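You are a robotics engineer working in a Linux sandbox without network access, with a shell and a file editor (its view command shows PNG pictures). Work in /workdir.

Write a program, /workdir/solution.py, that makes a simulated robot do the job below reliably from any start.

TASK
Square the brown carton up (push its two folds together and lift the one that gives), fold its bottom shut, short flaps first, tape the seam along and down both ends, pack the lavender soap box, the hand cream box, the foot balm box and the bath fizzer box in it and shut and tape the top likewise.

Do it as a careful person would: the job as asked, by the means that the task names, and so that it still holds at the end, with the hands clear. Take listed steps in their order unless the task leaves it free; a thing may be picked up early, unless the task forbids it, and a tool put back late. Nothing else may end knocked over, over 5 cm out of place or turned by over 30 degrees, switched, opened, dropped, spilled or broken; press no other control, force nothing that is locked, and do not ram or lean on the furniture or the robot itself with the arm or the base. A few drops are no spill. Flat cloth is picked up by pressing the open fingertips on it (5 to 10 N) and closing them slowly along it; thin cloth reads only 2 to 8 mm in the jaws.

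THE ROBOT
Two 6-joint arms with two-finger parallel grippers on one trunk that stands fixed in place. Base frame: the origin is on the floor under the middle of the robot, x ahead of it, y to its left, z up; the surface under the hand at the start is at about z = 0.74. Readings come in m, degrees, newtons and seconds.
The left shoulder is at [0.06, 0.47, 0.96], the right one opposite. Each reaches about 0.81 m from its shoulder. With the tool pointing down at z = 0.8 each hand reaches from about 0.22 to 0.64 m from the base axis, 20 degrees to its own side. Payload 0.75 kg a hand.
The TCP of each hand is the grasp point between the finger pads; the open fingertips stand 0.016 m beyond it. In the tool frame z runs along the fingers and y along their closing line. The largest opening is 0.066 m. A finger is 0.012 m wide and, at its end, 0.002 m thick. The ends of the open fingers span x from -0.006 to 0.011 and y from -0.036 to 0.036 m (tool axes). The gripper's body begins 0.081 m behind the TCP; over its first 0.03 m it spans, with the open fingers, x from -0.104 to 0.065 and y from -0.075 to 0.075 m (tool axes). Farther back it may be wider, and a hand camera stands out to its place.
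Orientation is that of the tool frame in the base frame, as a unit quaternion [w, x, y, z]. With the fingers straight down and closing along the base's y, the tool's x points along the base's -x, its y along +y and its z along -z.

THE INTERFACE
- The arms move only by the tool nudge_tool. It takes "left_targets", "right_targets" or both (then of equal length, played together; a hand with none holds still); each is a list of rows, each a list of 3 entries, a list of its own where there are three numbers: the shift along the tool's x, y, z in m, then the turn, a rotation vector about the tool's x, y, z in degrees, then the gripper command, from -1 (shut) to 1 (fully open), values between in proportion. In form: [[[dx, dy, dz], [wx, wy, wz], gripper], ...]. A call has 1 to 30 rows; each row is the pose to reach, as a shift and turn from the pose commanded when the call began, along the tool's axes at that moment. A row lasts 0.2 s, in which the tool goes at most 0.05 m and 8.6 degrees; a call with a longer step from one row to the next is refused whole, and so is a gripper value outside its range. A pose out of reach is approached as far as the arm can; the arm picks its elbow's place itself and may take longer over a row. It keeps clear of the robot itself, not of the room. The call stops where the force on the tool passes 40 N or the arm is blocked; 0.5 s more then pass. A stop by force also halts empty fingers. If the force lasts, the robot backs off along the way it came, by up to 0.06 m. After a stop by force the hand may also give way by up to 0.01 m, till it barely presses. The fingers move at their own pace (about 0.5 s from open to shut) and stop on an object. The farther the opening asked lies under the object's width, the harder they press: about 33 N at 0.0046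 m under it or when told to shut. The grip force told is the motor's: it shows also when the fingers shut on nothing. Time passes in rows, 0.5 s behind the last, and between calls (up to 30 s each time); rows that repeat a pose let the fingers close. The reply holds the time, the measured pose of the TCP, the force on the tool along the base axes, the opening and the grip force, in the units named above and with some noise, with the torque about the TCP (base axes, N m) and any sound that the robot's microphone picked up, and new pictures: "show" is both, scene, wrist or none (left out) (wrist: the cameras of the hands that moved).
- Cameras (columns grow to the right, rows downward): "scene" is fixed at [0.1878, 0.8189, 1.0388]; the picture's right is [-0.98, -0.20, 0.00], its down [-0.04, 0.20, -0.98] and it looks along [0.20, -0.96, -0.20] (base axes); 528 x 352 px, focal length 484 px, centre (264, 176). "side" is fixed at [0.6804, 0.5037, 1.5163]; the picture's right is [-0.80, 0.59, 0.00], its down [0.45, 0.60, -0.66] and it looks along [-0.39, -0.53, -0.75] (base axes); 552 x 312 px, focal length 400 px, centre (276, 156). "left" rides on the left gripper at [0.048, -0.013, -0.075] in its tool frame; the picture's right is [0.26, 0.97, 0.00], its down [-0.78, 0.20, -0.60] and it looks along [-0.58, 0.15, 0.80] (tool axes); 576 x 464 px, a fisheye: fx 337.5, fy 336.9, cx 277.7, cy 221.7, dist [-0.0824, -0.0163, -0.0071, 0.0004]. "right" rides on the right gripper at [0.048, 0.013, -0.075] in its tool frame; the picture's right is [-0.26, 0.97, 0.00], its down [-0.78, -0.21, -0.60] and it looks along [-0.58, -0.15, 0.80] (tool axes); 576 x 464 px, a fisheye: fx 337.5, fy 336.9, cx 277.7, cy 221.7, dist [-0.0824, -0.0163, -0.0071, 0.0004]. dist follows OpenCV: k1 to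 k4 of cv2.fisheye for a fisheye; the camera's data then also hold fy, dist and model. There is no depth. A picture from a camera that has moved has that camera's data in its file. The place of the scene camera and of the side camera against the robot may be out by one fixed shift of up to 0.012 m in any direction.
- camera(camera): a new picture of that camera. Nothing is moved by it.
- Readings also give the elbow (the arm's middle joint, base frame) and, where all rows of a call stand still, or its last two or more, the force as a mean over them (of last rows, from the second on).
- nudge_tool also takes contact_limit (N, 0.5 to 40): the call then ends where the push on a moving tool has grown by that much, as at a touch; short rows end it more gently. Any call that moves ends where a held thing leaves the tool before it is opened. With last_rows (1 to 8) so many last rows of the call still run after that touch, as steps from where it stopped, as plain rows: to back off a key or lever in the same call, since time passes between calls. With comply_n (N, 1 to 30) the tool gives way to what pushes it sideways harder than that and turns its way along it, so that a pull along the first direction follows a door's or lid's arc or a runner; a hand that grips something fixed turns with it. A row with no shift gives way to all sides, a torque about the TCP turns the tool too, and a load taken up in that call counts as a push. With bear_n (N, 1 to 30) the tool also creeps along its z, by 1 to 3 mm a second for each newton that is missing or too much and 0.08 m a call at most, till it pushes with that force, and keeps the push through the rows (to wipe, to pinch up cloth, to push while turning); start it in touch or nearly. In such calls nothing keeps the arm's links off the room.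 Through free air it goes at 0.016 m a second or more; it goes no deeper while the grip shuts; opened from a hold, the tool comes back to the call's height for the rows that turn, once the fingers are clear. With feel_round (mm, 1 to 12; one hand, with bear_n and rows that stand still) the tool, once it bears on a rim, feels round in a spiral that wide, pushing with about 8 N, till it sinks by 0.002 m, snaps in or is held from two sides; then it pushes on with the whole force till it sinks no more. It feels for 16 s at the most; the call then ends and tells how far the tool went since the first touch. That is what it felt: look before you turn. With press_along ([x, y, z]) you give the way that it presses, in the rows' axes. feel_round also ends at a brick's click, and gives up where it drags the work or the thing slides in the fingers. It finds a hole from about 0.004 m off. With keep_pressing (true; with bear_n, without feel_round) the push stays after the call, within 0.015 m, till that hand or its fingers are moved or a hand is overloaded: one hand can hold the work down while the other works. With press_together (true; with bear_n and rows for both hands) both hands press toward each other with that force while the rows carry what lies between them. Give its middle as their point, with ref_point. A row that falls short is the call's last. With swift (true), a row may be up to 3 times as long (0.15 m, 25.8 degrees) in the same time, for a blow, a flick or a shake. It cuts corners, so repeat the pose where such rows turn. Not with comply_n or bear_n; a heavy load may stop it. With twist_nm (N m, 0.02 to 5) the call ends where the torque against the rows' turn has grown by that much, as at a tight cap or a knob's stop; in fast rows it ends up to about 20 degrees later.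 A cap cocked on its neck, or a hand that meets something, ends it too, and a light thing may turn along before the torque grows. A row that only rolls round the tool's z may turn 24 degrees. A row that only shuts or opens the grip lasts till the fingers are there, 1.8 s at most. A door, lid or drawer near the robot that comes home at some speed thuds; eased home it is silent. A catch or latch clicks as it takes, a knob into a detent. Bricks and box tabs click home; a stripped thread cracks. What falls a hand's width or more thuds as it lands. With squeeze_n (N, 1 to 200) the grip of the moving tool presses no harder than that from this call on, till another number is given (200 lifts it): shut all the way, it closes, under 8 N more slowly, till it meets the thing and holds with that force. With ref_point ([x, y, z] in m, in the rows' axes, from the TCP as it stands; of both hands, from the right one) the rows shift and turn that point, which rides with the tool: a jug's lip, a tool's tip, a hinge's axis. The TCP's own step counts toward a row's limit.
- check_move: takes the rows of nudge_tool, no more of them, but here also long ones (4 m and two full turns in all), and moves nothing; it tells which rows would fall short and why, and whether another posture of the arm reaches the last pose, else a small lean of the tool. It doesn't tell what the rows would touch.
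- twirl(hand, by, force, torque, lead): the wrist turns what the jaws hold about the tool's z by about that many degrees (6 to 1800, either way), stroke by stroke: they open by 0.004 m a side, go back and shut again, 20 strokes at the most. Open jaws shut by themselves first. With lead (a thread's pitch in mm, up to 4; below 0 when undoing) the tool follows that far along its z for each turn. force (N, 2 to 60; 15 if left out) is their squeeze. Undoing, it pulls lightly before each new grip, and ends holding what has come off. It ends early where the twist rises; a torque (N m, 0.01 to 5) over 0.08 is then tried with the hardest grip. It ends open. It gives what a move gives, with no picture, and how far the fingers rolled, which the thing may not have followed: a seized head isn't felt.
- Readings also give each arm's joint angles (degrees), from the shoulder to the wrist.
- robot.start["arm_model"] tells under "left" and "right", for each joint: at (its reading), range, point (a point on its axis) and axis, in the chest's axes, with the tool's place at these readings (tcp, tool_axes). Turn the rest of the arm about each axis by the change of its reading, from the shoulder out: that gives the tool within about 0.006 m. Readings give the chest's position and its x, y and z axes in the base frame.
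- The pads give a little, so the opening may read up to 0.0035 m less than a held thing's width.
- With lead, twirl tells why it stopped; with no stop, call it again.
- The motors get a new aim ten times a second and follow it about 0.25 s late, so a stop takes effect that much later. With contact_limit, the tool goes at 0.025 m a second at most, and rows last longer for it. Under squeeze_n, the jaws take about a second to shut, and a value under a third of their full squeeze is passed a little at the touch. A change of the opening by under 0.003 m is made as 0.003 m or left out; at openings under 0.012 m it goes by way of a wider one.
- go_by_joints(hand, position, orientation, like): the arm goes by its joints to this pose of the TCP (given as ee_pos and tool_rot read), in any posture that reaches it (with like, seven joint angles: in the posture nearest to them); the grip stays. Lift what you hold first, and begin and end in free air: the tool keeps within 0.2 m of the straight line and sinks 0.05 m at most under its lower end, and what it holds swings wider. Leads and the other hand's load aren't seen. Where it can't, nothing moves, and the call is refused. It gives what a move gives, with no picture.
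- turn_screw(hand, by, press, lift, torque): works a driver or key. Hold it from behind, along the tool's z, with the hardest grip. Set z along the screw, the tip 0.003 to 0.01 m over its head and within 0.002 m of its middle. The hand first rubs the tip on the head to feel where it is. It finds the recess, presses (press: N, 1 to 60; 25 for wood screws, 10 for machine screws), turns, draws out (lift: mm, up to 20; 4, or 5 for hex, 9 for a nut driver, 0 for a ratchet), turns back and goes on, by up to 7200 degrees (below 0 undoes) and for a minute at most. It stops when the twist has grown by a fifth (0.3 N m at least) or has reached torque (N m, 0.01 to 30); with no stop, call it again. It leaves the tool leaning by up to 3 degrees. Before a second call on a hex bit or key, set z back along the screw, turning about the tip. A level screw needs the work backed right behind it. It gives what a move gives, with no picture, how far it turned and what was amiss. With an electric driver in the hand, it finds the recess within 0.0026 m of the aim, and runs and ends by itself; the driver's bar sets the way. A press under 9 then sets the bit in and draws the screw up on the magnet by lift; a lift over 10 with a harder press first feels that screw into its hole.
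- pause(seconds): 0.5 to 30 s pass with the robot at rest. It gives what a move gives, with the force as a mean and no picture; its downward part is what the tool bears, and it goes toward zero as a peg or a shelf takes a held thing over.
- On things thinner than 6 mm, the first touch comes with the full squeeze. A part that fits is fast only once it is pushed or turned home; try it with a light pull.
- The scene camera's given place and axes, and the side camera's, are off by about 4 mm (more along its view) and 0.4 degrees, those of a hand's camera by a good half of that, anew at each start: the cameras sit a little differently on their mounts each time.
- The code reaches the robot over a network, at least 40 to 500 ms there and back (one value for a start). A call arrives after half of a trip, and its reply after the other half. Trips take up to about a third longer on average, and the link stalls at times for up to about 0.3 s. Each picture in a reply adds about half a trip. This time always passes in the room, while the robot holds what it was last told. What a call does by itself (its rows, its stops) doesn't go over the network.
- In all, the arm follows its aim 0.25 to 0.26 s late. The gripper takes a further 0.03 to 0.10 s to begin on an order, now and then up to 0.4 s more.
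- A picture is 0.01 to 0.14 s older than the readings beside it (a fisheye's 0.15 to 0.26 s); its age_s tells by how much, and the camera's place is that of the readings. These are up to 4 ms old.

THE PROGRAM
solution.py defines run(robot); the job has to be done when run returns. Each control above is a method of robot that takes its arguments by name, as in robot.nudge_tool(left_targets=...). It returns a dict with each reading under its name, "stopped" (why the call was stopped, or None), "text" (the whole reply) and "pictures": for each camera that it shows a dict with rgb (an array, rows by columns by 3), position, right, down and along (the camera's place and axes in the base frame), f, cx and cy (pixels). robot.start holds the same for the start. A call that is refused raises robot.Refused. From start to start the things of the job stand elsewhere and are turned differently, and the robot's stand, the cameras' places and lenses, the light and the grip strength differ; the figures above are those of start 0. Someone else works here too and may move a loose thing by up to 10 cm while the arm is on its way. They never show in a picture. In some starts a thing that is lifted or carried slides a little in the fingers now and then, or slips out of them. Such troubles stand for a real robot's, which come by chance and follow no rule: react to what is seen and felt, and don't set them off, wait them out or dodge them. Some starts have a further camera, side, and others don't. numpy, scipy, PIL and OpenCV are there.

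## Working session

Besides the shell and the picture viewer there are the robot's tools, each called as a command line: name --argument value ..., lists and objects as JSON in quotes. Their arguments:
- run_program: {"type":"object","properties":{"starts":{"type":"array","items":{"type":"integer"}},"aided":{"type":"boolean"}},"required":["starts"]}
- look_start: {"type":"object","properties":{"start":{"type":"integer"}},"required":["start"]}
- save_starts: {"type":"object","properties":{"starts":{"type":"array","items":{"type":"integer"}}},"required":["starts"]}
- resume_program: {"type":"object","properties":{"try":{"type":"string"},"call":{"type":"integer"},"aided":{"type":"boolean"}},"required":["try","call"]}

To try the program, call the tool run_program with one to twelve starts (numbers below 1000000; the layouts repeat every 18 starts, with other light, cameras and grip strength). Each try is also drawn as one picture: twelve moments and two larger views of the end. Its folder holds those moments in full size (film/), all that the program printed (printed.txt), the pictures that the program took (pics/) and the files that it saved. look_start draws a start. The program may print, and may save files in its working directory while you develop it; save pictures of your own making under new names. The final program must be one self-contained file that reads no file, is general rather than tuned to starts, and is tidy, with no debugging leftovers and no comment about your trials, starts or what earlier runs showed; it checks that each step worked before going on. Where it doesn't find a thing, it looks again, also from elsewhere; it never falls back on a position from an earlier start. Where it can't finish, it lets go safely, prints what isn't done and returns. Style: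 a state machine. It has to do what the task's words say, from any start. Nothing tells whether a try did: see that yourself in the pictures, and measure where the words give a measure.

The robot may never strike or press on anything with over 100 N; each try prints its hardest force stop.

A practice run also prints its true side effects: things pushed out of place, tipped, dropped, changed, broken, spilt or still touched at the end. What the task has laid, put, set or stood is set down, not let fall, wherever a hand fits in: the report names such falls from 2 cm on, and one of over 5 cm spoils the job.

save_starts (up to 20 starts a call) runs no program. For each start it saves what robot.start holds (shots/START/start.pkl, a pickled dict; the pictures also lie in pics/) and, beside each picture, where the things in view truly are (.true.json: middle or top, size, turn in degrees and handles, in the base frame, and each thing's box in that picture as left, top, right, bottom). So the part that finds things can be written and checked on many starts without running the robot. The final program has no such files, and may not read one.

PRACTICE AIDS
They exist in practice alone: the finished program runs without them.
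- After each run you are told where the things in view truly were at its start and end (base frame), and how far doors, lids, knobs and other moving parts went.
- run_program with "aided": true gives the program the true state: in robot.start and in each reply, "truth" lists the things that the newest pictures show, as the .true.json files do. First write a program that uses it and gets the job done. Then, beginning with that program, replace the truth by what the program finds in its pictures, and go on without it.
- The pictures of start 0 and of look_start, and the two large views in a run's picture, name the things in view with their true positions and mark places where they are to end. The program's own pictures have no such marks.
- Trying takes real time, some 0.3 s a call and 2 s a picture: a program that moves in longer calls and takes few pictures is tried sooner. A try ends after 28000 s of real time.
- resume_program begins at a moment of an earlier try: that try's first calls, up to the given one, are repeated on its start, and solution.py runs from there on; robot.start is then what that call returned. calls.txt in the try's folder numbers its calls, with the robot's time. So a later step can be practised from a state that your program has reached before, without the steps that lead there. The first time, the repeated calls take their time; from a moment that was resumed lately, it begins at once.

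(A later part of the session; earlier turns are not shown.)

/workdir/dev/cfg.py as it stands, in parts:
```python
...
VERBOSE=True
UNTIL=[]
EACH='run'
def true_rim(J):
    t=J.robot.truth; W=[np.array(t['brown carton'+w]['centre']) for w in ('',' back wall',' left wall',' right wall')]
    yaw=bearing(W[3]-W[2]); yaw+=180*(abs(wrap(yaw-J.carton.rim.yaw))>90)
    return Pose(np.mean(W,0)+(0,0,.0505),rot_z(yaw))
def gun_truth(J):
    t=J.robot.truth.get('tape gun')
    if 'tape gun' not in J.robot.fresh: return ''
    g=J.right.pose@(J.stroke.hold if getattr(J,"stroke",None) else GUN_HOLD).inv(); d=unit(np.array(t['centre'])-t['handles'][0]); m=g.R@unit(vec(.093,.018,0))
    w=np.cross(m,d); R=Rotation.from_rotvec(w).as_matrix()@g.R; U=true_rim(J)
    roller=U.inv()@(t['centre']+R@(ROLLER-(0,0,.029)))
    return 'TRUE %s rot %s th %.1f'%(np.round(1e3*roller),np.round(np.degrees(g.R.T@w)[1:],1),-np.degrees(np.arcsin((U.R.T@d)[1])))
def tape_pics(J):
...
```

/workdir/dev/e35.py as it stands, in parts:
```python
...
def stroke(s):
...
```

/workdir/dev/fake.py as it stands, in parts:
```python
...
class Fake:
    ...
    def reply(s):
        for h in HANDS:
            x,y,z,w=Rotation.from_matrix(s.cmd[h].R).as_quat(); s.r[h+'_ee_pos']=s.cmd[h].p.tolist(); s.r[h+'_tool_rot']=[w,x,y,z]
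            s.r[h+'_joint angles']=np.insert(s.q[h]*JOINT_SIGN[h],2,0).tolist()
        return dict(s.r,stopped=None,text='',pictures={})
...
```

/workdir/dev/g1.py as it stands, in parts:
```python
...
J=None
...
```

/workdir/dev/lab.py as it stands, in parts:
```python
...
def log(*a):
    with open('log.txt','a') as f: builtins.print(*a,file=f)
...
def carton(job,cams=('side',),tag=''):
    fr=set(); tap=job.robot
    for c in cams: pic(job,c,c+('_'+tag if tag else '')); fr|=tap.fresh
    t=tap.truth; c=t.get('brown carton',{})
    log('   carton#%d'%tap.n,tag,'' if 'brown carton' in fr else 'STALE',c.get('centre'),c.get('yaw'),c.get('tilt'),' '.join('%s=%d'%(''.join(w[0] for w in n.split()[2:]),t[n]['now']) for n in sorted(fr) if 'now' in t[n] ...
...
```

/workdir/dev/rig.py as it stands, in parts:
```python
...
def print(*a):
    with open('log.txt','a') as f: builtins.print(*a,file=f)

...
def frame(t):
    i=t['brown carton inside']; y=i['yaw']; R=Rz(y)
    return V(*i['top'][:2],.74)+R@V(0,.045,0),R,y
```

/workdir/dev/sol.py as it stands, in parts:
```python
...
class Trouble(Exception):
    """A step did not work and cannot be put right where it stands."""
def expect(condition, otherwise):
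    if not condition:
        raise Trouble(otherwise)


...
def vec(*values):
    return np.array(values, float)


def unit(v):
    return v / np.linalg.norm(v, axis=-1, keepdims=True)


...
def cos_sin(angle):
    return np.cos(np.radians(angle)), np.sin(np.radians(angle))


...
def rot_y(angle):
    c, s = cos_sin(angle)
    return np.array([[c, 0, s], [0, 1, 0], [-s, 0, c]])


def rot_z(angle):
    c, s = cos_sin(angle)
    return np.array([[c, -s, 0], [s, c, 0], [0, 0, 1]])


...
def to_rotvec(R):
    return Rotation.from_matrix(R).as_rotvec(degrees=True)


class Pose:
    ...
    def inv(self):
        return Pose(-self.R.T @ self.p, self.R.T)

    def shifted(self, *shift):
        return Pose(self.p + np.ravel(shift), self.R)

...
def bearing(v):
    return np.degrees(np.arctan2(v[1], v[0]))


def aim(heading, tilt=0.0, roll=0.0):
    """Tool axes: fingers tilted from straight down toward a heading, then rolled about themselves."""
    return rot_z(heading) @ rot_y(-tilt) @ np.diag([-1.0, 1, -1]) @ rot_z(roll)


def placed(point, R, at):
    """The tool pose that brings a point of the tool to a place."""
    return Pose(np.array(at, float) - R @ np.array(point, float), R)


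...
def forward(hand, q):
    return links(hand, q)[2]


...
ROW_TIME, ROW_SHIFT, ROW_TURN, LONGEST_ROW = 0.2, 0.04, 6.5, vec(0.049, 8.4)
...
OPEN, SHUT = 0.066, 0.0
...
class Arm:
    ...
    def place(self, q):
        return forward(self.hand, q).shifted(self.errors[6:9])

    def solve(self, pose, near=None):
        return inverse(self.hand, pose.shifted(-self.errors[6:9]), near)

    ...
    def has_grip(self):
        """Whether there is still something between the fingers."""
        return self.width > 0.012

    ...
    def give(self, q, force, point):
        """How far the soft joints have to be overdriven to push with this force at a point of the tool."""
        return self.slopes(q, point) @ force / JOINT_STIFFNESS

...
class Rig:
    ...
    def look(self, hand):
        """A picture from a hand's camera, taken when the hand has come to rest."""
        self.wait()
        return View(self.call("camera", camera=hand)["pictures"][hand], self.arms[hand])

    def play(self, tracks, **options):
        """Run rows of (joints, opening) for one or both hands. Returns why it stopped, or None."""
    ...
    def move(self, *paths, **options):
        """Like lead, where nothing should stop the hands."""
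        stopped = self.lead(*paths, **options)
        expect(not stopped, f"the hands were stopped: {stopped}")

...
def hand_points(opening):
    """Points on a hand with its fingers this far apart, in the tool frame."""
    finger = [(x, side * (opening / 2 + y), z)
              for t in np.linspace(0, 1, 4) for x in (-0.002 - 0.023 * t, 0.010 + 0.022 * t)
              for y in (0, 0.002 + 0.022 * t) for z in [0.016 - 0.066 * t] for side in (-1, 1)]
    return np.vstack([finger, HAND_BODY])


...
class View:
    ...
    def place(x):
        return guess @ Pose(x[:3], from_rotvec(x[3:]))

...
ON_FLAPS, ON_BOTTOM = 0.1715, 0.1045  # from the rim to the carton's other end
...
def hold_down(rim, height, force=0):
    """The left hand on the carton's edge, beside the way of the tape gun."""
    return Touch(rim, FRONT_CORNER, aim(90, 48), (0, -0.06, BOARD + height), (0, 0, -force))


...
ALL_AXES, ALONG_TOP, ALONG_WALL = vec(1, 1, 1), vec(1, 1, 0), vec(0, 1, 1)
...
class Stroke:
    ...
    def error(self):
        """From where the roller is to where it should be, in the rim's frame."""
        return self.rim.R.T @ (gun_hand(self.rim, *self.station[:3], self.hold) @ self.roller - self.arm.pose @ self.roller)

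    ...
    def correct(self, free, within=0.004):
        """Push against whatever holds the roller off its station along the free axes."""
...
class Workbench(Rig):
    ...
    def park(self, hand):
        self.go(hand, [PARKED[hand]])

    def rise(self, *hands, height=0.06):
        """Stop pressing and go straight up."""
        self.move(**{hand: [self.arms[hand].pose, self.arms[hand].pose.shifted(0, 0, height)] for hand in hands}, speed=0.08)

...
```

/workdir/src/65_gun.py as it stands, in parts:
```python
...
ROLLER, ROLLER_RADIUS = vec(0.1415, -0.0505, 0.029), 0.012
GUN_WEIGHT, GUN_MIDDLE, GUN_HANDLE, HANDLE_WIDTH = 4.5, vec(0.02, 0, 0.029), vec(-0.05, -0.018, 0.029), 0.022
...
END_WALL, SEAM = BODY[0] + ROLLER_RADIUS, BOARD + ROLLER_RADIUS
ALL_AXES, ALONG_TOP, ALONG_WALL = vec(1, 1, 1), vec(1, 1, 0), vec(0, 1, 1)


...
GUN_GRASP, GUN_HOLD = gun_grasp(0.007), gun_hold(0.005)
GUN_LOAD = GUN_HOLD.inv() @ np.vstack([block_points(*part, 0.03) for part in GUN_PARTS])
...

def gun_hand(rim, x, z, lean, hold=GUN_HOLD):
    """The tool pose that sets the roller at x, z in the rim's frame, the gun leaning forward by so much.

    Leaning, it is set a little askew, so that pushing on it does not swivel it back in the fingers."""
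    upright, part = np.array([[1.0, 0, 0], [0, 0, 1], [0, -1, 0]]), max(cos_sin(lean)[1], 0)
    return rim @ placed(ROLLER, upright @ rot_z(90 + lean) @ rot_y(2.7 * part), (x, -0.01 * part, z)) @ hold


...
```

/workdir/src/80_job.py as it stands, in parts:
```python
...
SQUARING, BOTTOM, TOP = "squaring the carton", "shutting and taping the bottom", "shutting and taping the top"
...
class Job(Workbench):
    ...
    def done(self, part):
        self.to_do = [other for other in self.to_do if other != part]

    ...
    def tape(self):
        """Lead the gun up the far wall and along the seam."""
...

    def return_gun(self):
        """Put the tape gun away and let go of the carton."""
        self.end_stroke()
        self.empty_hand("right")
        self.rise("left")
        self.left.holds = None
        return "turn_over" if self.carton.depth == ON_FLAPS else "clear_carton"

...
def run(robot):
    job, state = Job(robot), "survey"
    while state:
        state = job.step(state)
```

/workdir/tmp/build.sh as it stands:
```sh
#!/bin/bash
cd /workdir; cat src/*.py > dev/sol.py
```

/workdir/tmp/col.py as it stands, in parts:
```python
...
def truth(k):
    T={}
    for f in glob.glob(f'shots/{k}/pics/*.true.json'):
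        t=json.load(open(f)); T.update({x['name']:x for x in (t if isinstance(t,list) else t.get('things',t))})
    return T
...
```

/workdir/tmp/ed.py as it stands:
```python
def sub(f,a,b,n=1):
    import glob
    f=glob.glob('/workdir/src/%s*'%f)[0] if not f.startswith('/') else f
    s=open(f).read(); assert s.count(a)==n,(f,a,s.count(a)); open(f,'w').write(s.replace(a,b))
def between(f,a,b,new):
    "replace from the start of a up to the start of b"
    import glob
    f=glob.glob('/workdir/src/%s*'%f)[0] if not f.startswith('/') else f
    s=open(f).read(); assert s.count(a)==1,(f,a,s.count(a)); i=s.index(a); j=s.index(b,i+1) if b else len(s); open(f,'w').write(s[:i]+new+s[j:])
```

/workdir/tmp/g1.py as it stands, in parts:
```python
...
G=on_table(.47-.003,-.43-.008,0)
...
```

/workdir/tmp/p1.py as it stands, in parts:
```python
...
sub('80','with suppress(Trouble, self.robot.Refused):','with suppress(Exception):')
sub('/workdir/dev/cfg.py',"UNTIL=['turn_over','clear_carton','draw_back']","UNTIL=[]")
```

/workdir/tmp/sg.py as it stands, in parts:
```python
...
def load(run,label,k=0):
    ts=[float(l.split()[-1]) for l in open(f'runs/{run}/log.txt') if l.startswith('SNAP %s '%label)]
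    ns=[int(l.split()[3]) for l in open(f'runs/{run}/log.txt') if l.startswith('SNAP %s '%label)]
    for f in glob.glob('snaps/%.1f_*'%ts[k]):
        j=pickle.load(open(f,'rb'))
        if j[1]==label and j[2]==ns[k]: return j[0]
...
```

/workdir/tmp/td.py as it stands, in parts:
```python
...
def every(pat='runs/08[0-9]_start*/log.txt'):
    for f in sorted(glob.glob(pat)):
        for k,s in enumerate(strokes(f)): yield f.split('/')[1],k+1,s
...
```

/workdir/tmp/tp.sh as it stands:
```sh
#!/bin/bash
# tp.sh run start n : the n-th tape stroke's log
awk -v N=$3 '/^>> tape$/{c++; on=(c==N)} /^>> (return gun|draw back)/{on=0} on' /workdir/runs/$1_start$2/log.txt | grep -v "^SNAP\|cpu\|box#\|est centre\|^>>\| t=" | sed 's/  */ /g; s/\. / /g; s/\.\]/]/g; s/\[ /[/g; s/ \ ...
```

```bash
cd /workdir && cd tmp && python3 - <<'E'
from ed import *
between('80','        stroke.run((-0.128, -0.05, 8, 0, 0))','        stroke.correct(ALONG_WALL)\n','''        stroke.run((-0.128, -0.048, 8, 0, 0))
        stroke.correct(ALL_AXES)
        x, lean = -0.1, 6
        stroke.run((x, -0.048, lean, 5, 0), (x, -0.04, lean, 5, 0), speed=0.018)
''')
E
cd .. && cat tmp/ed.py && sed -n '/    def tape(self)/,/def tape_end/p' src/80_job.py | head -22
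cat >> dev/cfg.py <<'E'
UNTIL=['turn_over','clear_carton','draw_back','return_gun']
def hook(J,G):
    def after(r,t,*a,**k):
        v=J.look('right')
        pickle.dump((v,t.arm.pose,t.hold,J.robot.truth['tape gun'],t.arm.width,t.station,true_rim(J),t.rim),open('h_%03d.pkl'%J.robot.n,'wb'))
        log('#%d'%J.robot.n,np.round(t.station*(1e3,1e3,1,1,1)).astype(int),'err',np.round(1e3*t.error()).astype(int),'w %.1f'%(1e3*t.arm.width),'G%.0f'%t.arm.reply['right_gripper_force'],'F',np.round(t.rim.R.T@t.arm.force).astype(int),gun_truth(J))
    G['wrap_method'](Stroke,EACH,after)
    G['wrap_method'](Job,'return_gun',lambda *a:(J.park('left'),tape_pics(J)))
E
bash tmp/build.sh; cat solution.py
```

```text
def sub(f,a,b,n=1):
    import glob
    f=glob.glob('/workdir/src/%s*'%f)[0] if not f.startswith('/') else f
    s=open(f).read(); assert s.count(a)==n,(f,a,s.count(a)); open(f,'w').write(s.replace(a,b))
def between(f,a,b,new):
    "replace from the start of a up to the start of b"
    import glob
    f=glob.glob('/workdir/src/%s*'%f)[0] if not f.startswith('/') else f
    s=open(f).read(); assert s.count(a)==1,(f,a,s.count(a)); i=s.index(a); j=s.index(b,i+1) if b else len(s); open(f,'w').write(s[:i]+new+s[j:])
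    def tape(self):
        """Lead the gun up the far wall and along the seam."""
        rim = self.carton.rim
        self.move(self.left.source, speed=0.05)
        self.go("right", taping_plan(rim)[0][2])
        hold = measure_hold(self.look("right"), self.right.pose)
        if not hold:
            return "retake_gun"
        stroke = self.stroke = Stroke(self, rim, hold, (-0.15, -0.03, 8, 0, 0))
        stroke.run((-0.128, -0.048, 8, 0, 0))
        stroke.correct(ALL_AXES)
        x, lean = -0.1, 6
        stroke.run((x, -0.048, lean, 5, 0), (x, -0.04, lean, 5, 0), speed=0.018)
        stroke.correct(ALONG_WALL)
        stroke.run((x, -0.012, lean + 4, 5, 0), speed=0.018)
        stroke.correct(ALONG_WALL, 0.003)
        stroke.run((x, 0.004, lean + 4, 5, 0), (-0.096, 0.02, 3, 3, 0), (-0.094, 0.028, -3, 0, 0), speed=0.018)
        stroke.listen("the far end", 2)
        stroke.correct(ALL_AXES, 0.003)
        x = -0.087 + stroke.trail()
        stroke.run((x - 0.006, 0.028, -3, 0, 0), (x, SEAM, -3, 2, -6), speed=0.018)
        stroke.roll(x + 0.018, -0.04, -0.012)
import sys
sys.dont_write_bytecode=True
sys.path.insert(0,'/workdir/dev')
from g1 import run
```

resume_program --try "083_start16" --call 270 --aided true

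```text
start 16: the program ran to its end; ended at 717 s after 76 calls; force stops 0; side effects: care tray was pushed out of place; care carton back bottom is still touched; care gun is still touched; picture: runs/084_start16/film.png
truly, at the start (base frame, m): brown carton middle [0.377, -0.169, 0.742], turned -87.0 degrees; lavender soap box middle [0.367, 0.251, 0.759], turned -112.0 degrees; brown carton inside top [0.333, -0.171, 0.813], turned -87.0 degrees; hand cream box middle [0.443, 0.213, 0.761], turned -112.0 degrees; foot balm box middle [0.31, 0.125, 0.758], turned -112.0 degrees; bath fizzer box middle [0.385, 0.086, 0.769], turned -112.0 degrees; brown carton left bottom flap middle [0.294, -0.143, 0.748], turned to 0.0 degrees (shut 90.0, open 0.0); brown carton front bottom flap middle [0.291, -0.173, 0.742], turned to 0.0 degrees (shut 90.0, open 0.0); brown carton left wall middle [0.376, -0.139, 0.748], turned to 2.0 degrees (shut 90.0, open 0.0); grey gift tray middle [0.378, 0.173, 0.746], turned -112.0 degrees; brown carton back bottom flap middle [0.298, -0.313, 0.751], turned to 0.0 degrees (shut 90.0, open 0.0); brown carton left top flap middle [0.458, -0.135, 0.748], turned to 0.0 degrees (shut 90.0, open 0.0); brown carton back wall middle [0.384, -0.309, 0.751], turned to 178.0 degrees (shut 90.0, open 0.0); brown carton front top flap middle [0.464, -0.165, 0.742], turned to 0.0 degrees (shut 90.0, open 0.0); brown carton right bottom flap middle [0.303, -0.343, 0.744], turned to -0.0 degrees (shut 90.0, open 0.0); brown carton right wall middle [0.386, -0.339, 0.744], turned to 2.0 degrees (shut 90.0, open 0.0)
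truly, at the end (base frame, m): brown carton middle [0.384, -0.155, 0.861], turned -10.0 degrees; lavender soap box middle [0.485, 0.335, 0.759], turned -113.0 degrees; brown carton inside top [0.397, -0.084, 0.906], turned -10.0 degrees; hand cream box middle [0.56, 0.296, 0.761], turned -113.0 degrees; foot balm box middle [0.425, 0.21, 0.758], turned -113.0 degrees; bath fizzer box middle [0.5, 0.169, 0.769], turned -113.0 degrees; brown carton back bottom flap middle [0.409, -0.05, 0.912], turned to 90.5 degrees (shut 90.0, open 0.0); brown carton back wall middle [0.415, -0.015, 0.861], turned to 92.7 degrees (shut 90.0, open 0.0); tape gun middle [0.181, -0.06, 0.976], turned -14.0 degrees; brown carton left bottom flap middle [0.334, -0.075, 0.905], turned to 95.2 degrees (shut 90.0, open 0.0); brown carton front bottom flap middle [0.39, -0.12, 0.912], turned to 90.4 degrees (shut 90.0, open 0.0); brown carton left wall middle [0.299, -0.067, 0.861], turned to 87.3 degrees (shut 90.0, open 0.0); brown carton back top flap middle [0.415, -0.015, 0.775], turned to 0.1 degrees (shut 90.0, open 0.0); brown carton right top flap middle [0.5, -0.103, 0.779], turned to -0.0 degrees (shut 90.0, open 0.0); brown carton left top flap middle [0.299, -0.067, 0.779], turned to 0.0 degrees (shut 90.0, open 0.0); brown carton front top flap middle [0.385, -0.154, 0.775], turned to 1.3 degrees (shut 90.0, open 0.0)
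truly, parts that move: brown carton left bottom flap turns from 90 (shut) to 0 (open) degrees: 0 at the start, 0 to 158.9 on the way, 95.2 at the end; brown carton front bottom flap turns from 90 (shut) to 0 (open) degrees: 0 at the start, -1.5 to 90.6 on the way, 90.4 at the end; brown carton left wall turns from 90 (shut) to 0 (open) degrees: 2 at the start, 2 to 135 on the way, 87.3 at the end; brown carton back bottom flap turns from 90 (shut) to 0 (open) degrees: 0 at the start, -8.6 to 90.6 on the way, 90.5 at the end; brown carton left top flap turns from 90 (shut) to 0 (open) degrees: 0 at the start, 0 to 0 on the way, 0 at the end; brown carton back wall turns from 90 (shut) to 0 (open) degrees: 178 at the start, 45 to 178 on the way, 92.7 at the end; brown carton front top flap turns from 90 (shut) to 0 (open) degrees: 0 at the start, 0 to 5.5 on the way, 1.3 at the end; brown carton right bottom flap turns from 90 (shut) to 0 (open) degrees: -0 at the start, -0 to 163.6 on the way, 97.6 at the end
```

```bash
cd /workdir; for s in 12 13 17 22 23 25 15 27; do echo $s $(grep "SNAP tape " runs/083_start$s/log.txt | awk '{print $4}'); done; ls runs | tail -2; bash tmp/tp.sh 084 16 1 | sed 's/ G[0-9]*//'
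```

```text
12 271 401
13 306 460 613 768
17 324 468 623 777
22 358 504 672 827 1236
23 320 460 781
25 291 446 587 725
15 265 566
27 281 606
083_start27
084_start16
#278 [-128 -48 8 0 0] err [1 1 -1] w 21.7 F [-9 -5 -2] TRUE [-123 -5 -49] rot [0.8 -1] th 1.2
#281 [-100 -40 6 5 0] err [-3 6 -1] w 23.1 F [-10 -4 -5] TRUE [-115 -6 -42] rot [0 5.7] th 1.5 < rip>
#284 [-100 -40 6 5 0] err [-4 -1 -1] w 23.2 F [-6 -3 -6] TRUE [-116 -3 -42] rot [0.7 6.2] th 1.5
#287 [-100 -12 10 5 0] err [-4 0 0] w 23.2 F [-10 -5 -4] TRUE [-116 -3 -15] rot [0.7 5.9] th 2.0
#290 [-94 28 -3 0 0] err [9 -9 -5] w 21.7 F [8 5 -7] TRUE [-101 6 28] rot [1 0.1] th 0.4
#293 [-94 28 -3 0 0] err [1 -1 -3] w 21.7 F [7 5 -8] TRUE [-96 -3 25] rot [1.1 1.1] th 1.0
#296 [-87 16 -3 2 -6] err [-6 1 -4] w 21.7 F [-8 -5 6] TRUE [-82 -2 14] rot [0.4 1] th 0.2 < snap, rip>
#299 [-69 18 -3 1 -8] err [0 -2 0] w 21.7 F [-7 -6 6] TRUE [-67 0 14] rot [0.6 0.3] th 0.2 < rip>
#302 [-40 18 -3 1 -8] err [-1 -2 0] w 21.7 F [-5 -3 3] TRUE [-35 3 14] rot [-0.1 -0.2] th -0.5 < rip>
#305 [-12 18 -3 1 -8] err [-2 -3 0] w 21.7 F [-6 -4 5] TRUE [-7 3 13] rot [-0.1 0] th -0.5 < rip>
#310 [30 18 -3 1 -8] err [-1 -1 0] w 21.7 F [-6 -4 5] TRUE [36 9 14] rot [-0.4 -1] th -0.7 < rip>
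#313 [70 18 -3 1 -8] err [-1 -2 0] w 21.7 F [-6 -4 5] TRUE [79 11 15] rot [-0.7 -1.5] th -0.8 < rip, rip>
#316 [96 18 -3 1 -8] err [-9 -5 7] w 21.7 F [-1 -2 -2] TRUE [111 13 8] rot [-0.5 -1.1] th -1.5 < rip>
#319 [96 18 -3 1 -8] err [-6 0 3] w 21.7 F [2 1 -4] TRUE [109 7 12] rot [0 -1.2] th -0.2
#322 [96 18 -3 1 -8] err [-3 2 1] w 21.7 F [2 2 -4] TRUE [105 7 13] rot [-0.8 -1] th -0.7
#327 [90 28 73 0 0] err [0 7 -7] w 21.7 F [-2 4 -2] TRUE [89 -8 28] rot [-0.1 -1.4] th 16.5
#330 [90 28 73 0 0] err [-1 1 -3] w 21.7 F [-1 3 -2] TRUE [90 -2 23] rot [-0.3 -1.7] th 13.4
#333 [90 16 73 0 -5] err [4 -7 0] w 21.7 F [-2 2 0] TRUE [85 5 13] rot [0.2 -0.4] th 6.3 < rip>
#336 [121 -9 73 0 0] err [2 -3 -1] w 21.7 F [-3 4 -2] TRUE [119 1 -14] rot [0.6 -1.3] th 1.9
#339 [115 -12 73 -5 0] err [7 -5 -4] w 22.8 F [4 0 -2] TRUE [117 11 -27] rot [-2.1 -5.5] th -1.9
#342 [108 -12 73 -5 0] err [10 -8 0] w 24.3 F [6 -4 -5] TRUE [119 22 -46] rot [-4.8 -10.7] th -5.1 < snap, rip>
 TROUBLE there is no tape on the far end and the seam and the near end ['step', 'tape_end', 'expect']
```

```bash
cd /workdir && cat > tmp/hv.py <<'E'
import sys,pickle,glob; sys.path.insert(0,'dev')
import sol
from sol import *
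from PIL import Image,ImageDraw
def rots(pose,hold,t):
    g=pose@hold.inv(); d=unit(np.array(t['centre'])-t['handles'][0]); m=g.R@unit(vec(.093,.018,0)); return np.degrees(g.R.T@np.cross(m,d))
if __name__=='__main__':
    F=sorted(glob.glob('runs/%s/h_*.pkl'%sys.argv[1])); F=[F[int(i)] for i in sys.argv[2:]]
    W=Image.new('RGB',(4*300,330*((len(F)+3)//4)))
    for i,f in enumerate(F):
        v,pose,hold,t,w,st,U,rim=pickle.load(open(f,'rb'))
        im=Image.fromarray(np.clip(255*(v.rgb/255.)**.7,0,255).astype(np.uint8)).crop((200,70,500,400)); d=ImageDraw.Draw(im)
        d.text((2,2),'%s %s w%.1f'%(f[-7:-4],np.round(rots(pose,hold,t)[1:],1),w*1e3),fill=(255,255,0)); W.paste(im,(i%4*300,i//4*330))
    W.save('tmp/m1.png')
E
python3 tmp/hv.py 084_start16 0 2 4 8 11 16 20 21
```

```text
Traceback (most recent call last):
  File "/workdir/tmp/hv.py", line 8, in <module>
    F=sorted(glob.glob('runs/%s/h_*.pkl'%sys.argv[1])); F=[F[int(i)] for i in sys.argv[2:]]
                                                           ~^^^^^^^^
IndexError: list index out of range
```

View /workdir/tmp/m1.png

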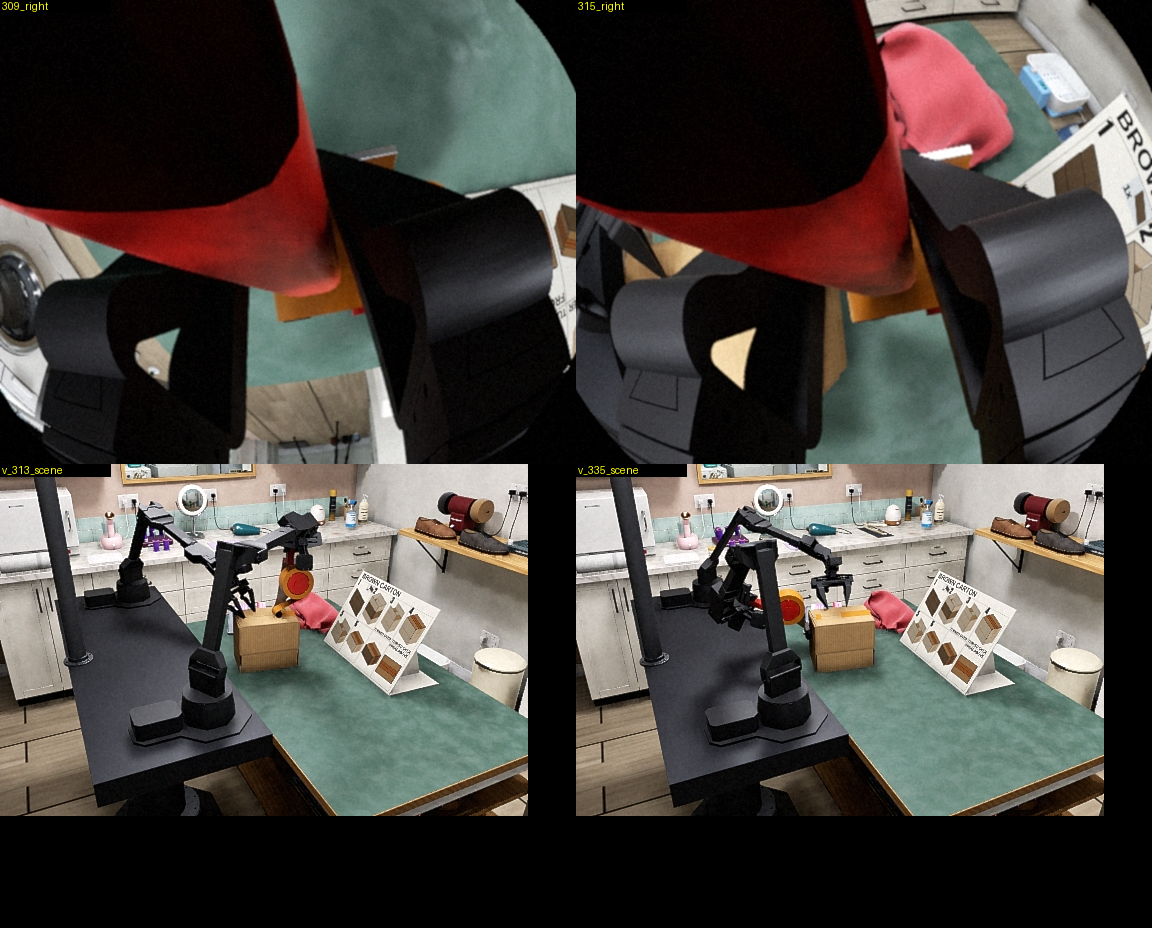

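```bash
cd /workdir && python3 tmp/hv.py 084_start16 0 2 4 8 11 15 18 19
```

```text
(no output)
```

View /workdir/tmp/m1.png

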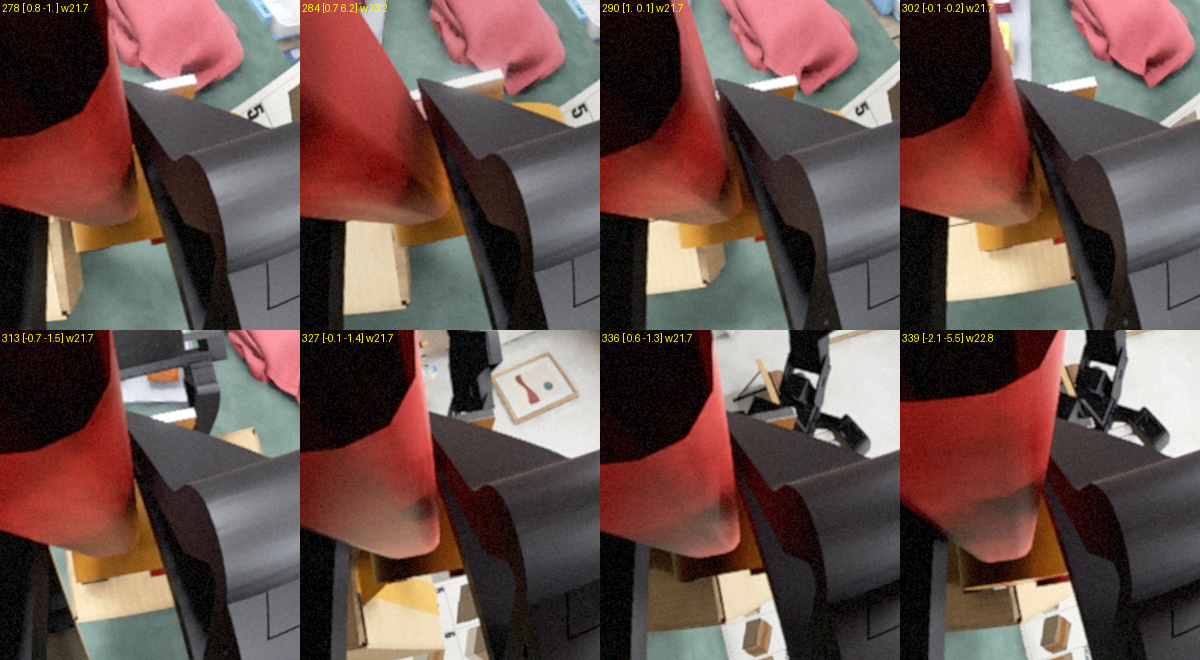

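```bash
cd /workdir && python3 - <<'E'
from PIL import Image
import numpy as np
a=Image.open('runs/083_start16/pics/300_right.png').convert('RGB'); b=Image.open('runs/083_start16/f_258_right.png').convert('RGB')
W=Image.new('RGB',(1152,464)); W.paste(a,(0,0)); W.paste(b,(576,0)); W=Image.fromarray(np.clip(255*(np.array(W)/255.)**.75,0,255).astype(np.uint8)); W.save('tmp/m1.png')
E
```

```text
(no output)
```

View /workdir/tmp/m1.png

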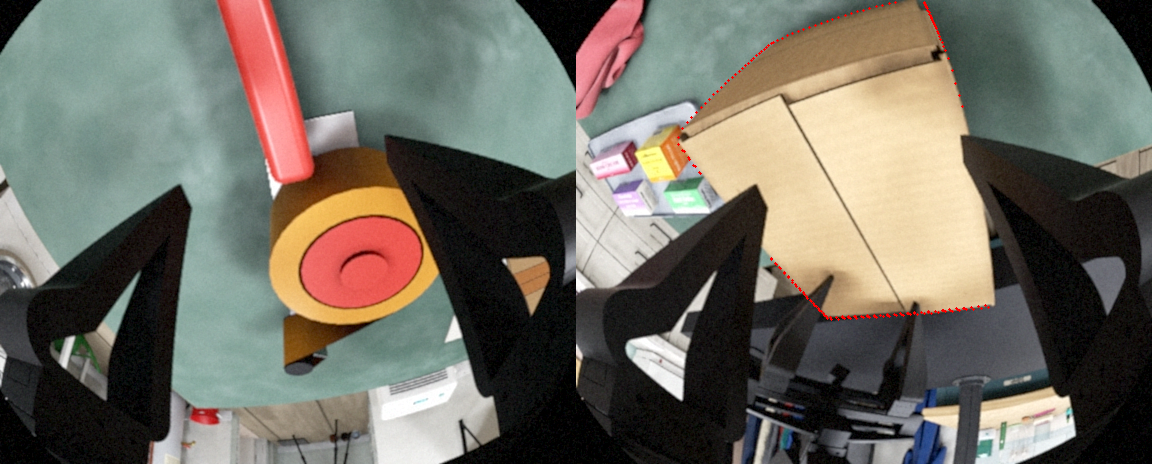

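```bash
cd /workdir && cat > tmp/td5.py <<'E'
import sys; sys.path.insert(0,'tmp')
from td import *
print('near wall: dw, twist, y+err, z, rot_y, F, rips')
for name,j,s in every('runs/08[234]*/log.txt'):
    L=[r for r in s if r['st'][3]==-5 and r['st'][2]>=63 and r['p'][0]<121]
    o=[]
    for r in L:
        if not o or r['rips'] or abs(r['rot'][1]-o[-1]['rot'][1])>1 or abs(r['p'][2]-o[-1]['p'][2])>14: o.append(r)
    if o: print(name[1:3]+'s'+name[9:],j,' | '.join('%.1f %.0f° y%d z%d%s'%(r['w']-s[0]['w'],-r['rot'][1],r['p'][1]+r['err'][1],r['p'][2],'*'*r['rips']) for r in o))
E
python3 tmp/td5.py
```

```text
near wall: dw, twist, y+err, z, rot_y, F, rips
82s3 1 0.0 4° y1 z-27* | 0.5 7° y13 z-47* | 0.7 8° y16 z-69
83s12 1 0.2 5° y2 z-26 | 1.0 9° y6 z-40 | 1.0 9° y7 z-63
83s12 2 0.8 9° y0 z-37 | 0.8 8° y7 z-46* | 0.8 8° y7 z-67
83s13 1 1.1 5° y9 z-29* | 1.4 7° y8 z-37 | 1.8 9° y8 z-42* | 1.8 9° y9 z-57
83s13 2 0.7 4° y4 z-28* | 1.4 7° y8 z-43* | 1.8 8° y11 z-44
83s13 3 0.7 4° y2 z-28* | 1.1 6° y6 z-38 | 1.4 7° y5 z-42* | 1.4 7° y5 z-61
83s13 4 0.4 2° y2 z-24* | 1.1 6° y5 z-40* | 1.8 8° y6 z-41 | 2.2 9° y5 z-42
83s15 1 0.4 6° y4 z-27 | 0.6 8° y13 z-36 | 0.6 8° y13 z-42*
83s15 2 0.2 5° y-10 z-20 | 0.4 8° y-3 z-33 | 0.4 7° y-5 z-42* | 0.4 7° y-3 z-62
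83s16 1 2.1 11° y13 z-49
83s16 2 1.2 6° y7 z-27 | 1.9 8° y7 z-36 | 2.3 9° y11 z-41 | 2.3 10° y11 z-56
83s16 3 0.9 4° y-3 z-25 | 2.1 8° y2 z-42*
83s16 4 1.7 10° y6 z-43 | 1.9 10° y12 z-61
83s17 1 0.6 7° y1 z-40* | 0.6 7° y4 z-59
83s17 2 0.6 6° y2 z-27 | 0.6 7° y3 z-47 | 0.6 7° y5 z-68
83s17 3 0.6 7° y8 z-36 | 1.0 8° y17 z-51 | 1.3 9° y22 z-67
83s17 4 1.6 -9° y-11 z15* | 1.3 -9° y-4 z8* | 1.0 -8° y-8 z13 | 2.0 -10° y-8 z14 | 2.3 -11° y-4 z14*
83s22 1 0.7 7° y6 z-37 | 0.7 8° y13 z-60
83s22 2 0.0 6° y18 z-43 | 0.0 6° y18 z-67 | 0.0 6° y19 z-87
83s22 3 1.4 6° y16 z-27 | 1.9 7° y17 z-34 | 2.2 8° y19 z-38
83s22 4 0.0 1° y10 z-28* | 0.0 2° y12 z-40* | 0.0 8° y14 z-75
83s22 5 0.7 7° y-2 z-37 | 1.0 8° y4 z-45* | 1.2 9° y14 z-58*
83s23 1 0.0 1° y-17 z-11 | 0.0 1° y-21 z-27 | 0.0 1° y-20 z-51
83s23 2 0.0 1° y-10 z-12* | 0.0 1° y-8 z-24* | 0.0 2° y-8 z-40* | 0.0 1° y-8 z-55
83s23 3 0.0 2° y-7 z-13 | 0.3 4° y-7 z-31* | 0.7 5° y-5 z-42* | 0.7 6° y-3 z-58*
83s25 1 0.6 7° y9 z-24 | 0.6 8° y15 z-41 | 0.6 8° y19 z-62
83s25 2 0.6 7° y7 z-24* | 1.1 9° y27 z-51
83s25 3 0.4 2° y-3 z-9 | 0.6 5° y6 z-20* | 1.5 7° y4 z-34 | 1.7 9° y5 z-36
83s25 4 0.8 6° y4 z-22 | 1.5 9° y7 z-32 | 1.5 10° y9 z-55
83s27 1 0.1 2° y4 z-20* | 0.5 4° y8 z-32 | 0.7 5° y7 z-44* | 0.9 6° y10 z-52
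83s27 2 0.0 3° y-12 z-16* | 0.0 3° y-9 z-29* | 0.0 4° y-10 z-43* | 0.0 4° y-9 z-56*
84s16 1 1.1 6° y6 z-27 | 2.6 11° y14 z-46*
```

```bash
cd /workdir && cp src/65_gun.py tmp/65_gun_083.py && cp src/80_job.py tmp/80_job_083.py && cd tmp && python3 - <<'E'
from ed import *
between('65','def gun_hand(rim',None,'''def gun_hand(rim, x, y, z, lean, hold=GUN_HOLD):
    """The tool pose that sets the roller at x, y, z in the rim's frame, the gun leaning forward by so much.

    It is set a little askew, so that pushing on it does not swivel it back in the fingers."""
    upright, skew = np.array([[1.0, 0, 0], [0, 0, 1], [0, -1, 0]]), 1 + 1.7 * max(cos_sin(lean)[1], 0)
    return rim @ placed(ROLLER, upright @ rot_z(90 + lean) @ rot_y(skew), (x, y, z)) @ hold


class Stroke:
    """Leads the gun's roller along the seam through stations (x, y, z, lean, push along x, push along z)."""

    def __init__(self, rig, rim, hold, station):
        self.rig, self.arm, self.rim, self.hold = rig, rig.right, rim, hold
        self.roller, self.middle = hold.inv() @ ROLLER, hold.inv() @ GUN_MIDDLE
        self.station = self.aim = np.array(station, float)
        self.side, self.extra = 0.0, np.zeros(3)
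        self.q = self.arm.solve(gun_hand(rim, *station[:4]), self.arm.q)
        self.width, rig.heard = self.arm.width, ""

    def posture(self, aim):
        """Joint angles that put the roller in place and, near a straight wrist, give up a little of the gun's bearing."""
        wanted, last = gun_hand(self.rim, *aim[:4], self.hold), self.q

        def misfit(q):
            tool = self.arm.place(q)
            return np.r_[(tool @ self.roller - wanted @ self.roller) / 0.0003, to_rotvec(wanted.R.T @ tool.R) / 3,
                         (q - last) / vec(30, 30, 30, 2.5, 30, 30)]

        self.q = least_squares(misfit, last).x
        push = self.rim.R @ (vec(aim[4], 0, aim[5]) + self.extra)
        return self.q + self.arm.give(self.q, vec(0, 0, GUN_WEIGHT), self.middle) + self.arm.give(self.q, push, self.roller)

    def run(self, *stations, speed=0.02):
        """Go through stations, making up for how far the gun has given way in the fingers."""
        track = []
        for station in stations:
            droop = np.interp(self.twist(), (0, 0.0002, 0.0006, 0.002), (0, 0.007, 0.019, 0.025)) * (station[4] < 0)
            last, self.station = self.aim, np.array(station, float)
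            self.aim = self.station + (0, self.side - 0.65 * droop, droop, 0, 0, 0)
            step = np.abs(self.aim - last)
            count = max(np.linalg.norm(step[:3]) / speed / ROW_TIME, step[3] / 12 / ROW_TIME, step[4:].max() / 2, 1)
            track += [self.posture(aim) for aim in np.linspace(last, self.aim, 1 + int(np.ceil(count)))[1:]]
        stopped = self.rig.play({"right": [(q, SHUT) for q in track + track[-1:]]})
        expect(not stopped, f"the tape gun was stopped: {stopped}")
        expect(self.arm.has_grip(), "the tape gun has slipped out of the fingers")
        self.width = min(self.width, self.arm.width)

    def error(self):
        """From where the roller would be in an unyielding grip to where it is aimed, in the rim's frame."""
        return self.aim[:3] - self.rim.inv() @ (self.arm.pose @ self.roller)

    def twist(self):
        """How far the handle forces the jaws apart, which it does from about 2 N across the gun."""
        return self.arm.width - self.width

    def trail(self):
        """With the gun upright in free air: how far the roller trails by the twist that has stayed."""
        return np.interp(self.twist(), (0.0001, 0.0003, 0.001), (0, 0.012, 0.018))

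    def hears(self, sound):
        """Whether there was this sound since it was last asked for. Tape rips as it is laid, and snaps where it is cut."""
        heard, self.rig.heard = sound in self.rig.heard, self.rig.heard.replace(sound, "")
        return heard

    def correct(self, within=0.004):
        """Push against whatever holds the roller off its aim, along the axes on which it does not press."""
        free = vec(abs(self.station[4]) < 3, 1, self.station[5] == 0)
        self.extra *= free
        for _ in range(4):
            error = self.error() * free
            if np.abs(error).max() < within:
                return
            stiffness = self.rim.R.T @ self.arm.stiffness(self.roller) @ self.rim.R
            self.extra = np.clip(self.extra + 0.7 * (stiffness @ error) * free, -10, 10)
            self.run(self.station)

    def lay(self, part, *stations, back=None):
        """Go through stations till tape comes off the roll. If none does, go back and try a little to either side."""
        back, middle = self.station if back is None else back, self.side
        self.hears("rip")
        for side in (0, -0.009, 0.009, -0.018, 0.018):
            if side:
                self.side = middle + side
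                self.run(back)
            for station in stations:
                self.run(station)
                self.correct(0.006 if station[4] < 0 else 0.004)
                if self.hears("rip"):
                    return
        raise Trouble(f"no tape comes off the roll on {part}")

    def expect_whole(self, part):
        expect(not self.hears("snap"), f"the tape has broken on {part}")

    def roll(self, y, *xs):
        """Along the top, bearing on it at the height where it is felt to be."""
        for x in xs:
            height = np.clip(self.aim[2] - self.error()[2], SEAM - 0.008, SEAM + 0.003)
            self.lay("the seam", (x, y, height, -3, 1, -8))
            expect(self.twist() < 0.0015, "the roller has caught on something")

    def feel_top(self):
        """Set the roller down lightly, and from now on take heights from where it comes to rest."""
        x, y, _, lean = self.station[:4]
        self.run((x, y, SEAM, lean, 0, -5))
        self.rim = self.rim.shifted(0, 0, np.clip(-self.error()[2], -0.012, 0.012))

    def leave(self):
        """Take the roller off the wall that it is on, and up."""
        x, y, z, lean = self.station[:4]
        x = np.copysign(0.13, x) if z < 0 else x
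        self.extra[:] = 0
        self.run((x, y, self.aim[2] + 0.006, lean, 0, 0))
        self.run((x, y, 0.04, max(lean, 40) if x > 0.1 else lean, 0, 0), speed=0.06)


def taping_plan(rim):
    """The stroke in two runs, since the wrist passes through straight as the gun leans forward."""
    upright = ((-0.15, 0, -0.03, 8), (-0.085, 0, -0.05, 5), (-0.09, 0, SEAM, -3), (0, 0, SEAM, -3), (0.09, 0, SEAM, -3))
    leaning = ((0.123, -0.01, -0.005, 73), (0.105, -0.01, -0.025, 73), (0.106, -0.01, -0.055, 63))
    return [("right", np.vstack([hand_points(HANDLE_WIDTH), GUN_LOAD]), [gun_hand(rim, *station) for station in run])
            for run in (upright, leaning)]
''')
between('80','        stroke = self.stroke = Stroke(','    def return_gun','''        stroke = self.stroke = Stroke(self, rim, hold, (-0.15, 0, -0.03, 8, 0, 0))
        stroke.run((-0.128, 0.006, -0.052, 8, 0, 0))
        stroke.correct()
        stroke.lay("the far end", *[(x + shift, 0.006, z, lean, 5, 0) for x, lean in ((-0.104, 7), (-0.096, 5), (-0.088, 4))
                                    for shift, z in ((0, -0.052), (0.004, -0.04))])
        x, lean = stroke.station[[0, 3]]
        stroke.lay("the far end", (x + 0.007, 0.006, -0.014, lean + 1, 5, 0), (x + 0.015, 0.006, -0.008, lean + 1, 5, 0))
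        stroke.run((stroke.station[0], 0.004, 0.004, lean + 2, 5, 0), (-0.096, 0, 0.02, 3, 3, 0), (-0.094, -0.004, 0.028, -3, 0, 0))
        stroke.correct(0.003)
        x = -0.087 + stroke.trail()
        stroke.run((x - 0.006, -0.004, 0.028, -3, 0, 0), (x, -0.004, SEAM, -3, 2, -6))
        stroke.roll(-0.005, x + 0.024, -0.036, -0.01)
        self.rise("left", height=0.075)
        self.move([hold_down(rim, 0.06), hold_down(rim, 0, 3), hold_down(rim, 0, 16)], speed=0.06, hold=1)
        stroke.roll(-0.008, 0.026, 0.06)
        stroke.expect_whole("the seam")
        return "tape_end"

    def tape_end(self):
        """Lead the gun over the near edge, down that wall, and tip it back, which cuts the tape."""
        stroke = self.stroke
        stroke.run((0.094, -0.008, stroke.station[2], -3, 1, -8), (0.096, -0.008, 0.032, 10, 0, 0), (0.094, -0.01, 0.036, 73, 0, 0))
        stroke.correct()
        stroke.feel_top()
        if stroke.hears("snap"):
            stroke.lay("the near edge", (0.07, -0.01, SEAM, 73, 0, -5))
        stroke.run((0.104, -0.01, SEAM, 73, 0, -5), (0.118, -0.008, SEAM - 0.004, 73, 0, -3), (0.121, -0.006, -0.007, 73, 0, 0))
        stroke.correct()
        stroke.lay("the near end", *[(x, -0.006, -0.012, 73, -5, 0) for x in (0.114, 0.106, 0.098, 0.09)])
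        x = stroke.station[0] - 0.005
        stroke.run((x, -0.006, -0.026, 72, -5, 0))
        stroke.correct(0.006)
        stroke.lay("the near end", (x - 0.003, -0.006, -0.052, 63, -5, 0), back=(x, -0.006, -0.014, 73, -5, 0))
        broken = stroke.hears("snap")
        for lean in (54, 45, 35, 25):
            stroke.run((x, -0.006, -0.046, lean, -5, 0))
            if stroke.hears("snap"):
                break
            stroke.correct(0.006)
        expect(not broken, "the tape has broken on the near end")
        self.done(BOTTOM if self.carton.depth == ON_FLAPS else TOP)
        return "return_gun"

''')
sub('65','ALL_AXES, ALONG_TOP, ALONG_WALL = vec(1, 1, 1), vec(1, 1, 0), vec(0, 1, 1)\n','')
E
cd .. && python3 - <<'E'
s=open('dev/cfg.py').read()
s=s[:s.index("UNTIL=['turn_over','clear_carton','draw_back','return_gun']")]
s=s.replace("np.round(t.station*(1e3,1e3,1,1,1))","np.round(t.aim*(1e3,1e3,1e3,1,1,1))").replace("UNTIL=[]","UNTIL=['turn_over','clear_carton','draw_back']")
open('dev/cfg.py','w').write(s)
E
grep -n "END_WALL\|ALL_AXES\|ALONG_" src/*.py; bash tmp/build.sh; python3 -c "
import sys; sys.path.insert(0,'dev'); import sol"
```

```text
src/65_gun.py:11:END_WALL, SEAM = BODY[0] + ROLLER_RADIUS, BOARD + ROLLER_RADIUS
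```

resume_program --try "083_start16" --call 270 --aided true

```text
start 16: the program ran to its end; ended at 741 s after 85 calls; force stops 0; side effects: care tray was pushed out of place; care carton back bottom is still touched; care gun is still touched; picture: runs/085_start16/film.png
truly, at the start (base frame, m): brown carton middle [0.377, -0.169, 0.742], turned -87.0 degrees; lavender soap box middle [0.367, 0.251, 0.759], turned -112.0 degrees; brown carton inside top [0.333, -0.171, 0.813], turned -87.0 degrees; hand cream box middle [0.443, 0.213, 0.761], turned -112.0 degrees; foot balm box middle [0.31, 0.125, 0.758], turned -112.0 degrees; bath fizzer box middle [0.385, 0.086, 0.769], turned -112.0 degrees; brown carton left bottom flap middle [0.294, -0.143, 0.748], turned to 0.0 degrees (shut 90.0, open 0.0); brown carton front bottom flap middle [0.291, -0.173, 0.742], turned to 0.0 degrees (shut 90.0, open 0.0); brown carton left wall middle [0.376, -0.139, 0.748], turned to 2.0 degrees (shut 90.0, open 0.0); grey gift tray middle [0.378, 0.173, 0.746], turned -112.0 degrees; brown carton back bottom flap middle [0.298, -0.313, 0.751], turned to 0.0 degrees (shut 90.0, open 0.0); brown carton left top flap middle [0.458, -0.135, 0.748], turned to 0.0 degrees (shut 90.0, open 0.0); brown carton back wall middle [0.384, -0.309, 0.751], turned to 178.0 degrees (shut 90.0, open 0.0); brown carton front top flap middle [0.464, -0.165, 0.742], turned to 0.0 degrees (shut 90.0, open 0.0); brown carton right bottom flap middle [0.303, -0.343, 0.744], turned to -0.0 degrees (shut 90.0, open 0.0); brown carton right wall middle [0.386, -0.339, 0.744], turned to 2.0 degrees (shut 90.0, open 0.0)
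truly, at the end (base frame, m): brown carton middle [0.384, -0.155, 0.861], turned -10.0 degrees; lavender soap box middle [0.485, 0.335, 0.759], turned -113.0 degrees; brown carton inside top [0.397, -0.085, 0.906], turned -10.0 degrees; hand cream box middle [0.56, 0.296, 0.761], turned -113.0 degrees; foot balm box middle [0.425, 0.21, 0.758], turned -113.0 degrees; brown carton back bottom flap middle [0.409, -0.05, 0.912], turned to 90.5 degrees (shut 90.0, open 0.0); brown carton back wall middle [0.415, -0.015, 0.861], turned to 92.7 degrees (shut 90.0, open 0.0); tape gun middle [0.213, -0.078, 0.974], turned -22.0 degrees; brown carton left bottom flap middle [0.334, -0.075, 0.905], turned to 95.2 degrees (shut 90.0, open 0.0); brown carton front bottom flap middle [0.391, -0.12, 0.912], turned to 90.4 degrees (shut 90.0, open 0.0); brown carton left wall middle [0.3, -0.068, 0.861], turned to 87.3 degrees (shut 90.0, open 0.0); brown carton left top flap middle [0.3, -0.068, 0.779], turned to 0.0 degrees (shut 90.0, open 0.0); brown carton right top flap middle [0.5, -0.103, 0.779], turned to -0.0 degrees (shut 90.0, open 0.0); brown carton front top flap middle [0.385, -0.154, 0.775], turned to 1.5 degrees (shut 90.0, open 0.0); grey gift tray middle [0.494, 0.257, 0.746], turned -113.0 degrees; red pajama shorts middle [0.739, 0.161, 0.773], its own corners (two of the hem, then the upper outer ends) [[0.693, 0.171, 0.741], [0.702, 0.042, 0.741], [0.806, 0.043, 0.746], [0.832, 0.191, 0.742]], the middle of its top edge [0.759, 0.085, 0.741], 18% lying open
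truly, parts that move: brown carton left bottom flap turns from 90 (shut) to 0 (open) degrees: 0 at the start, 0 to 98.7 on the way, 95.2 at the end; brown carton front bottom flap turns from 90 (shut) to 0 (open) degrees: 0 at the start, 0 to 90.6 on the way, 90.4 at the end; brown carton left wall turns from 90 (shut) to 0 (open) degrees: 2 at the start, 2 to 87.3 on the way, 87.3 at the end; brown carton back bottom flap turns from 90 (shut) to 0 (open) degrees: 0 at the start, 0 to 90.6 on the way, 90.5 at the end; brown carton left top flap turns from 90 (shut) to 0 (open) degrees: 0 at the start, 0 to 0 on the way, 0 at the end; brown carton back wall turns from 90 (shut) to 0 (open) degrees: 178 at the start, 92.7 to 178 on the way, 92.7 at the end; brown carton front top flap turns from 90 (shut) to 0 (open) degrees: 0 at the start, 0 to 6.1 on the way, 1.5 at the end; brown carton right bottom flap turns from 90 (shut) to 0 (open) degrees: -0 at the start, -0 to -0 on the way, -0 at the end
```

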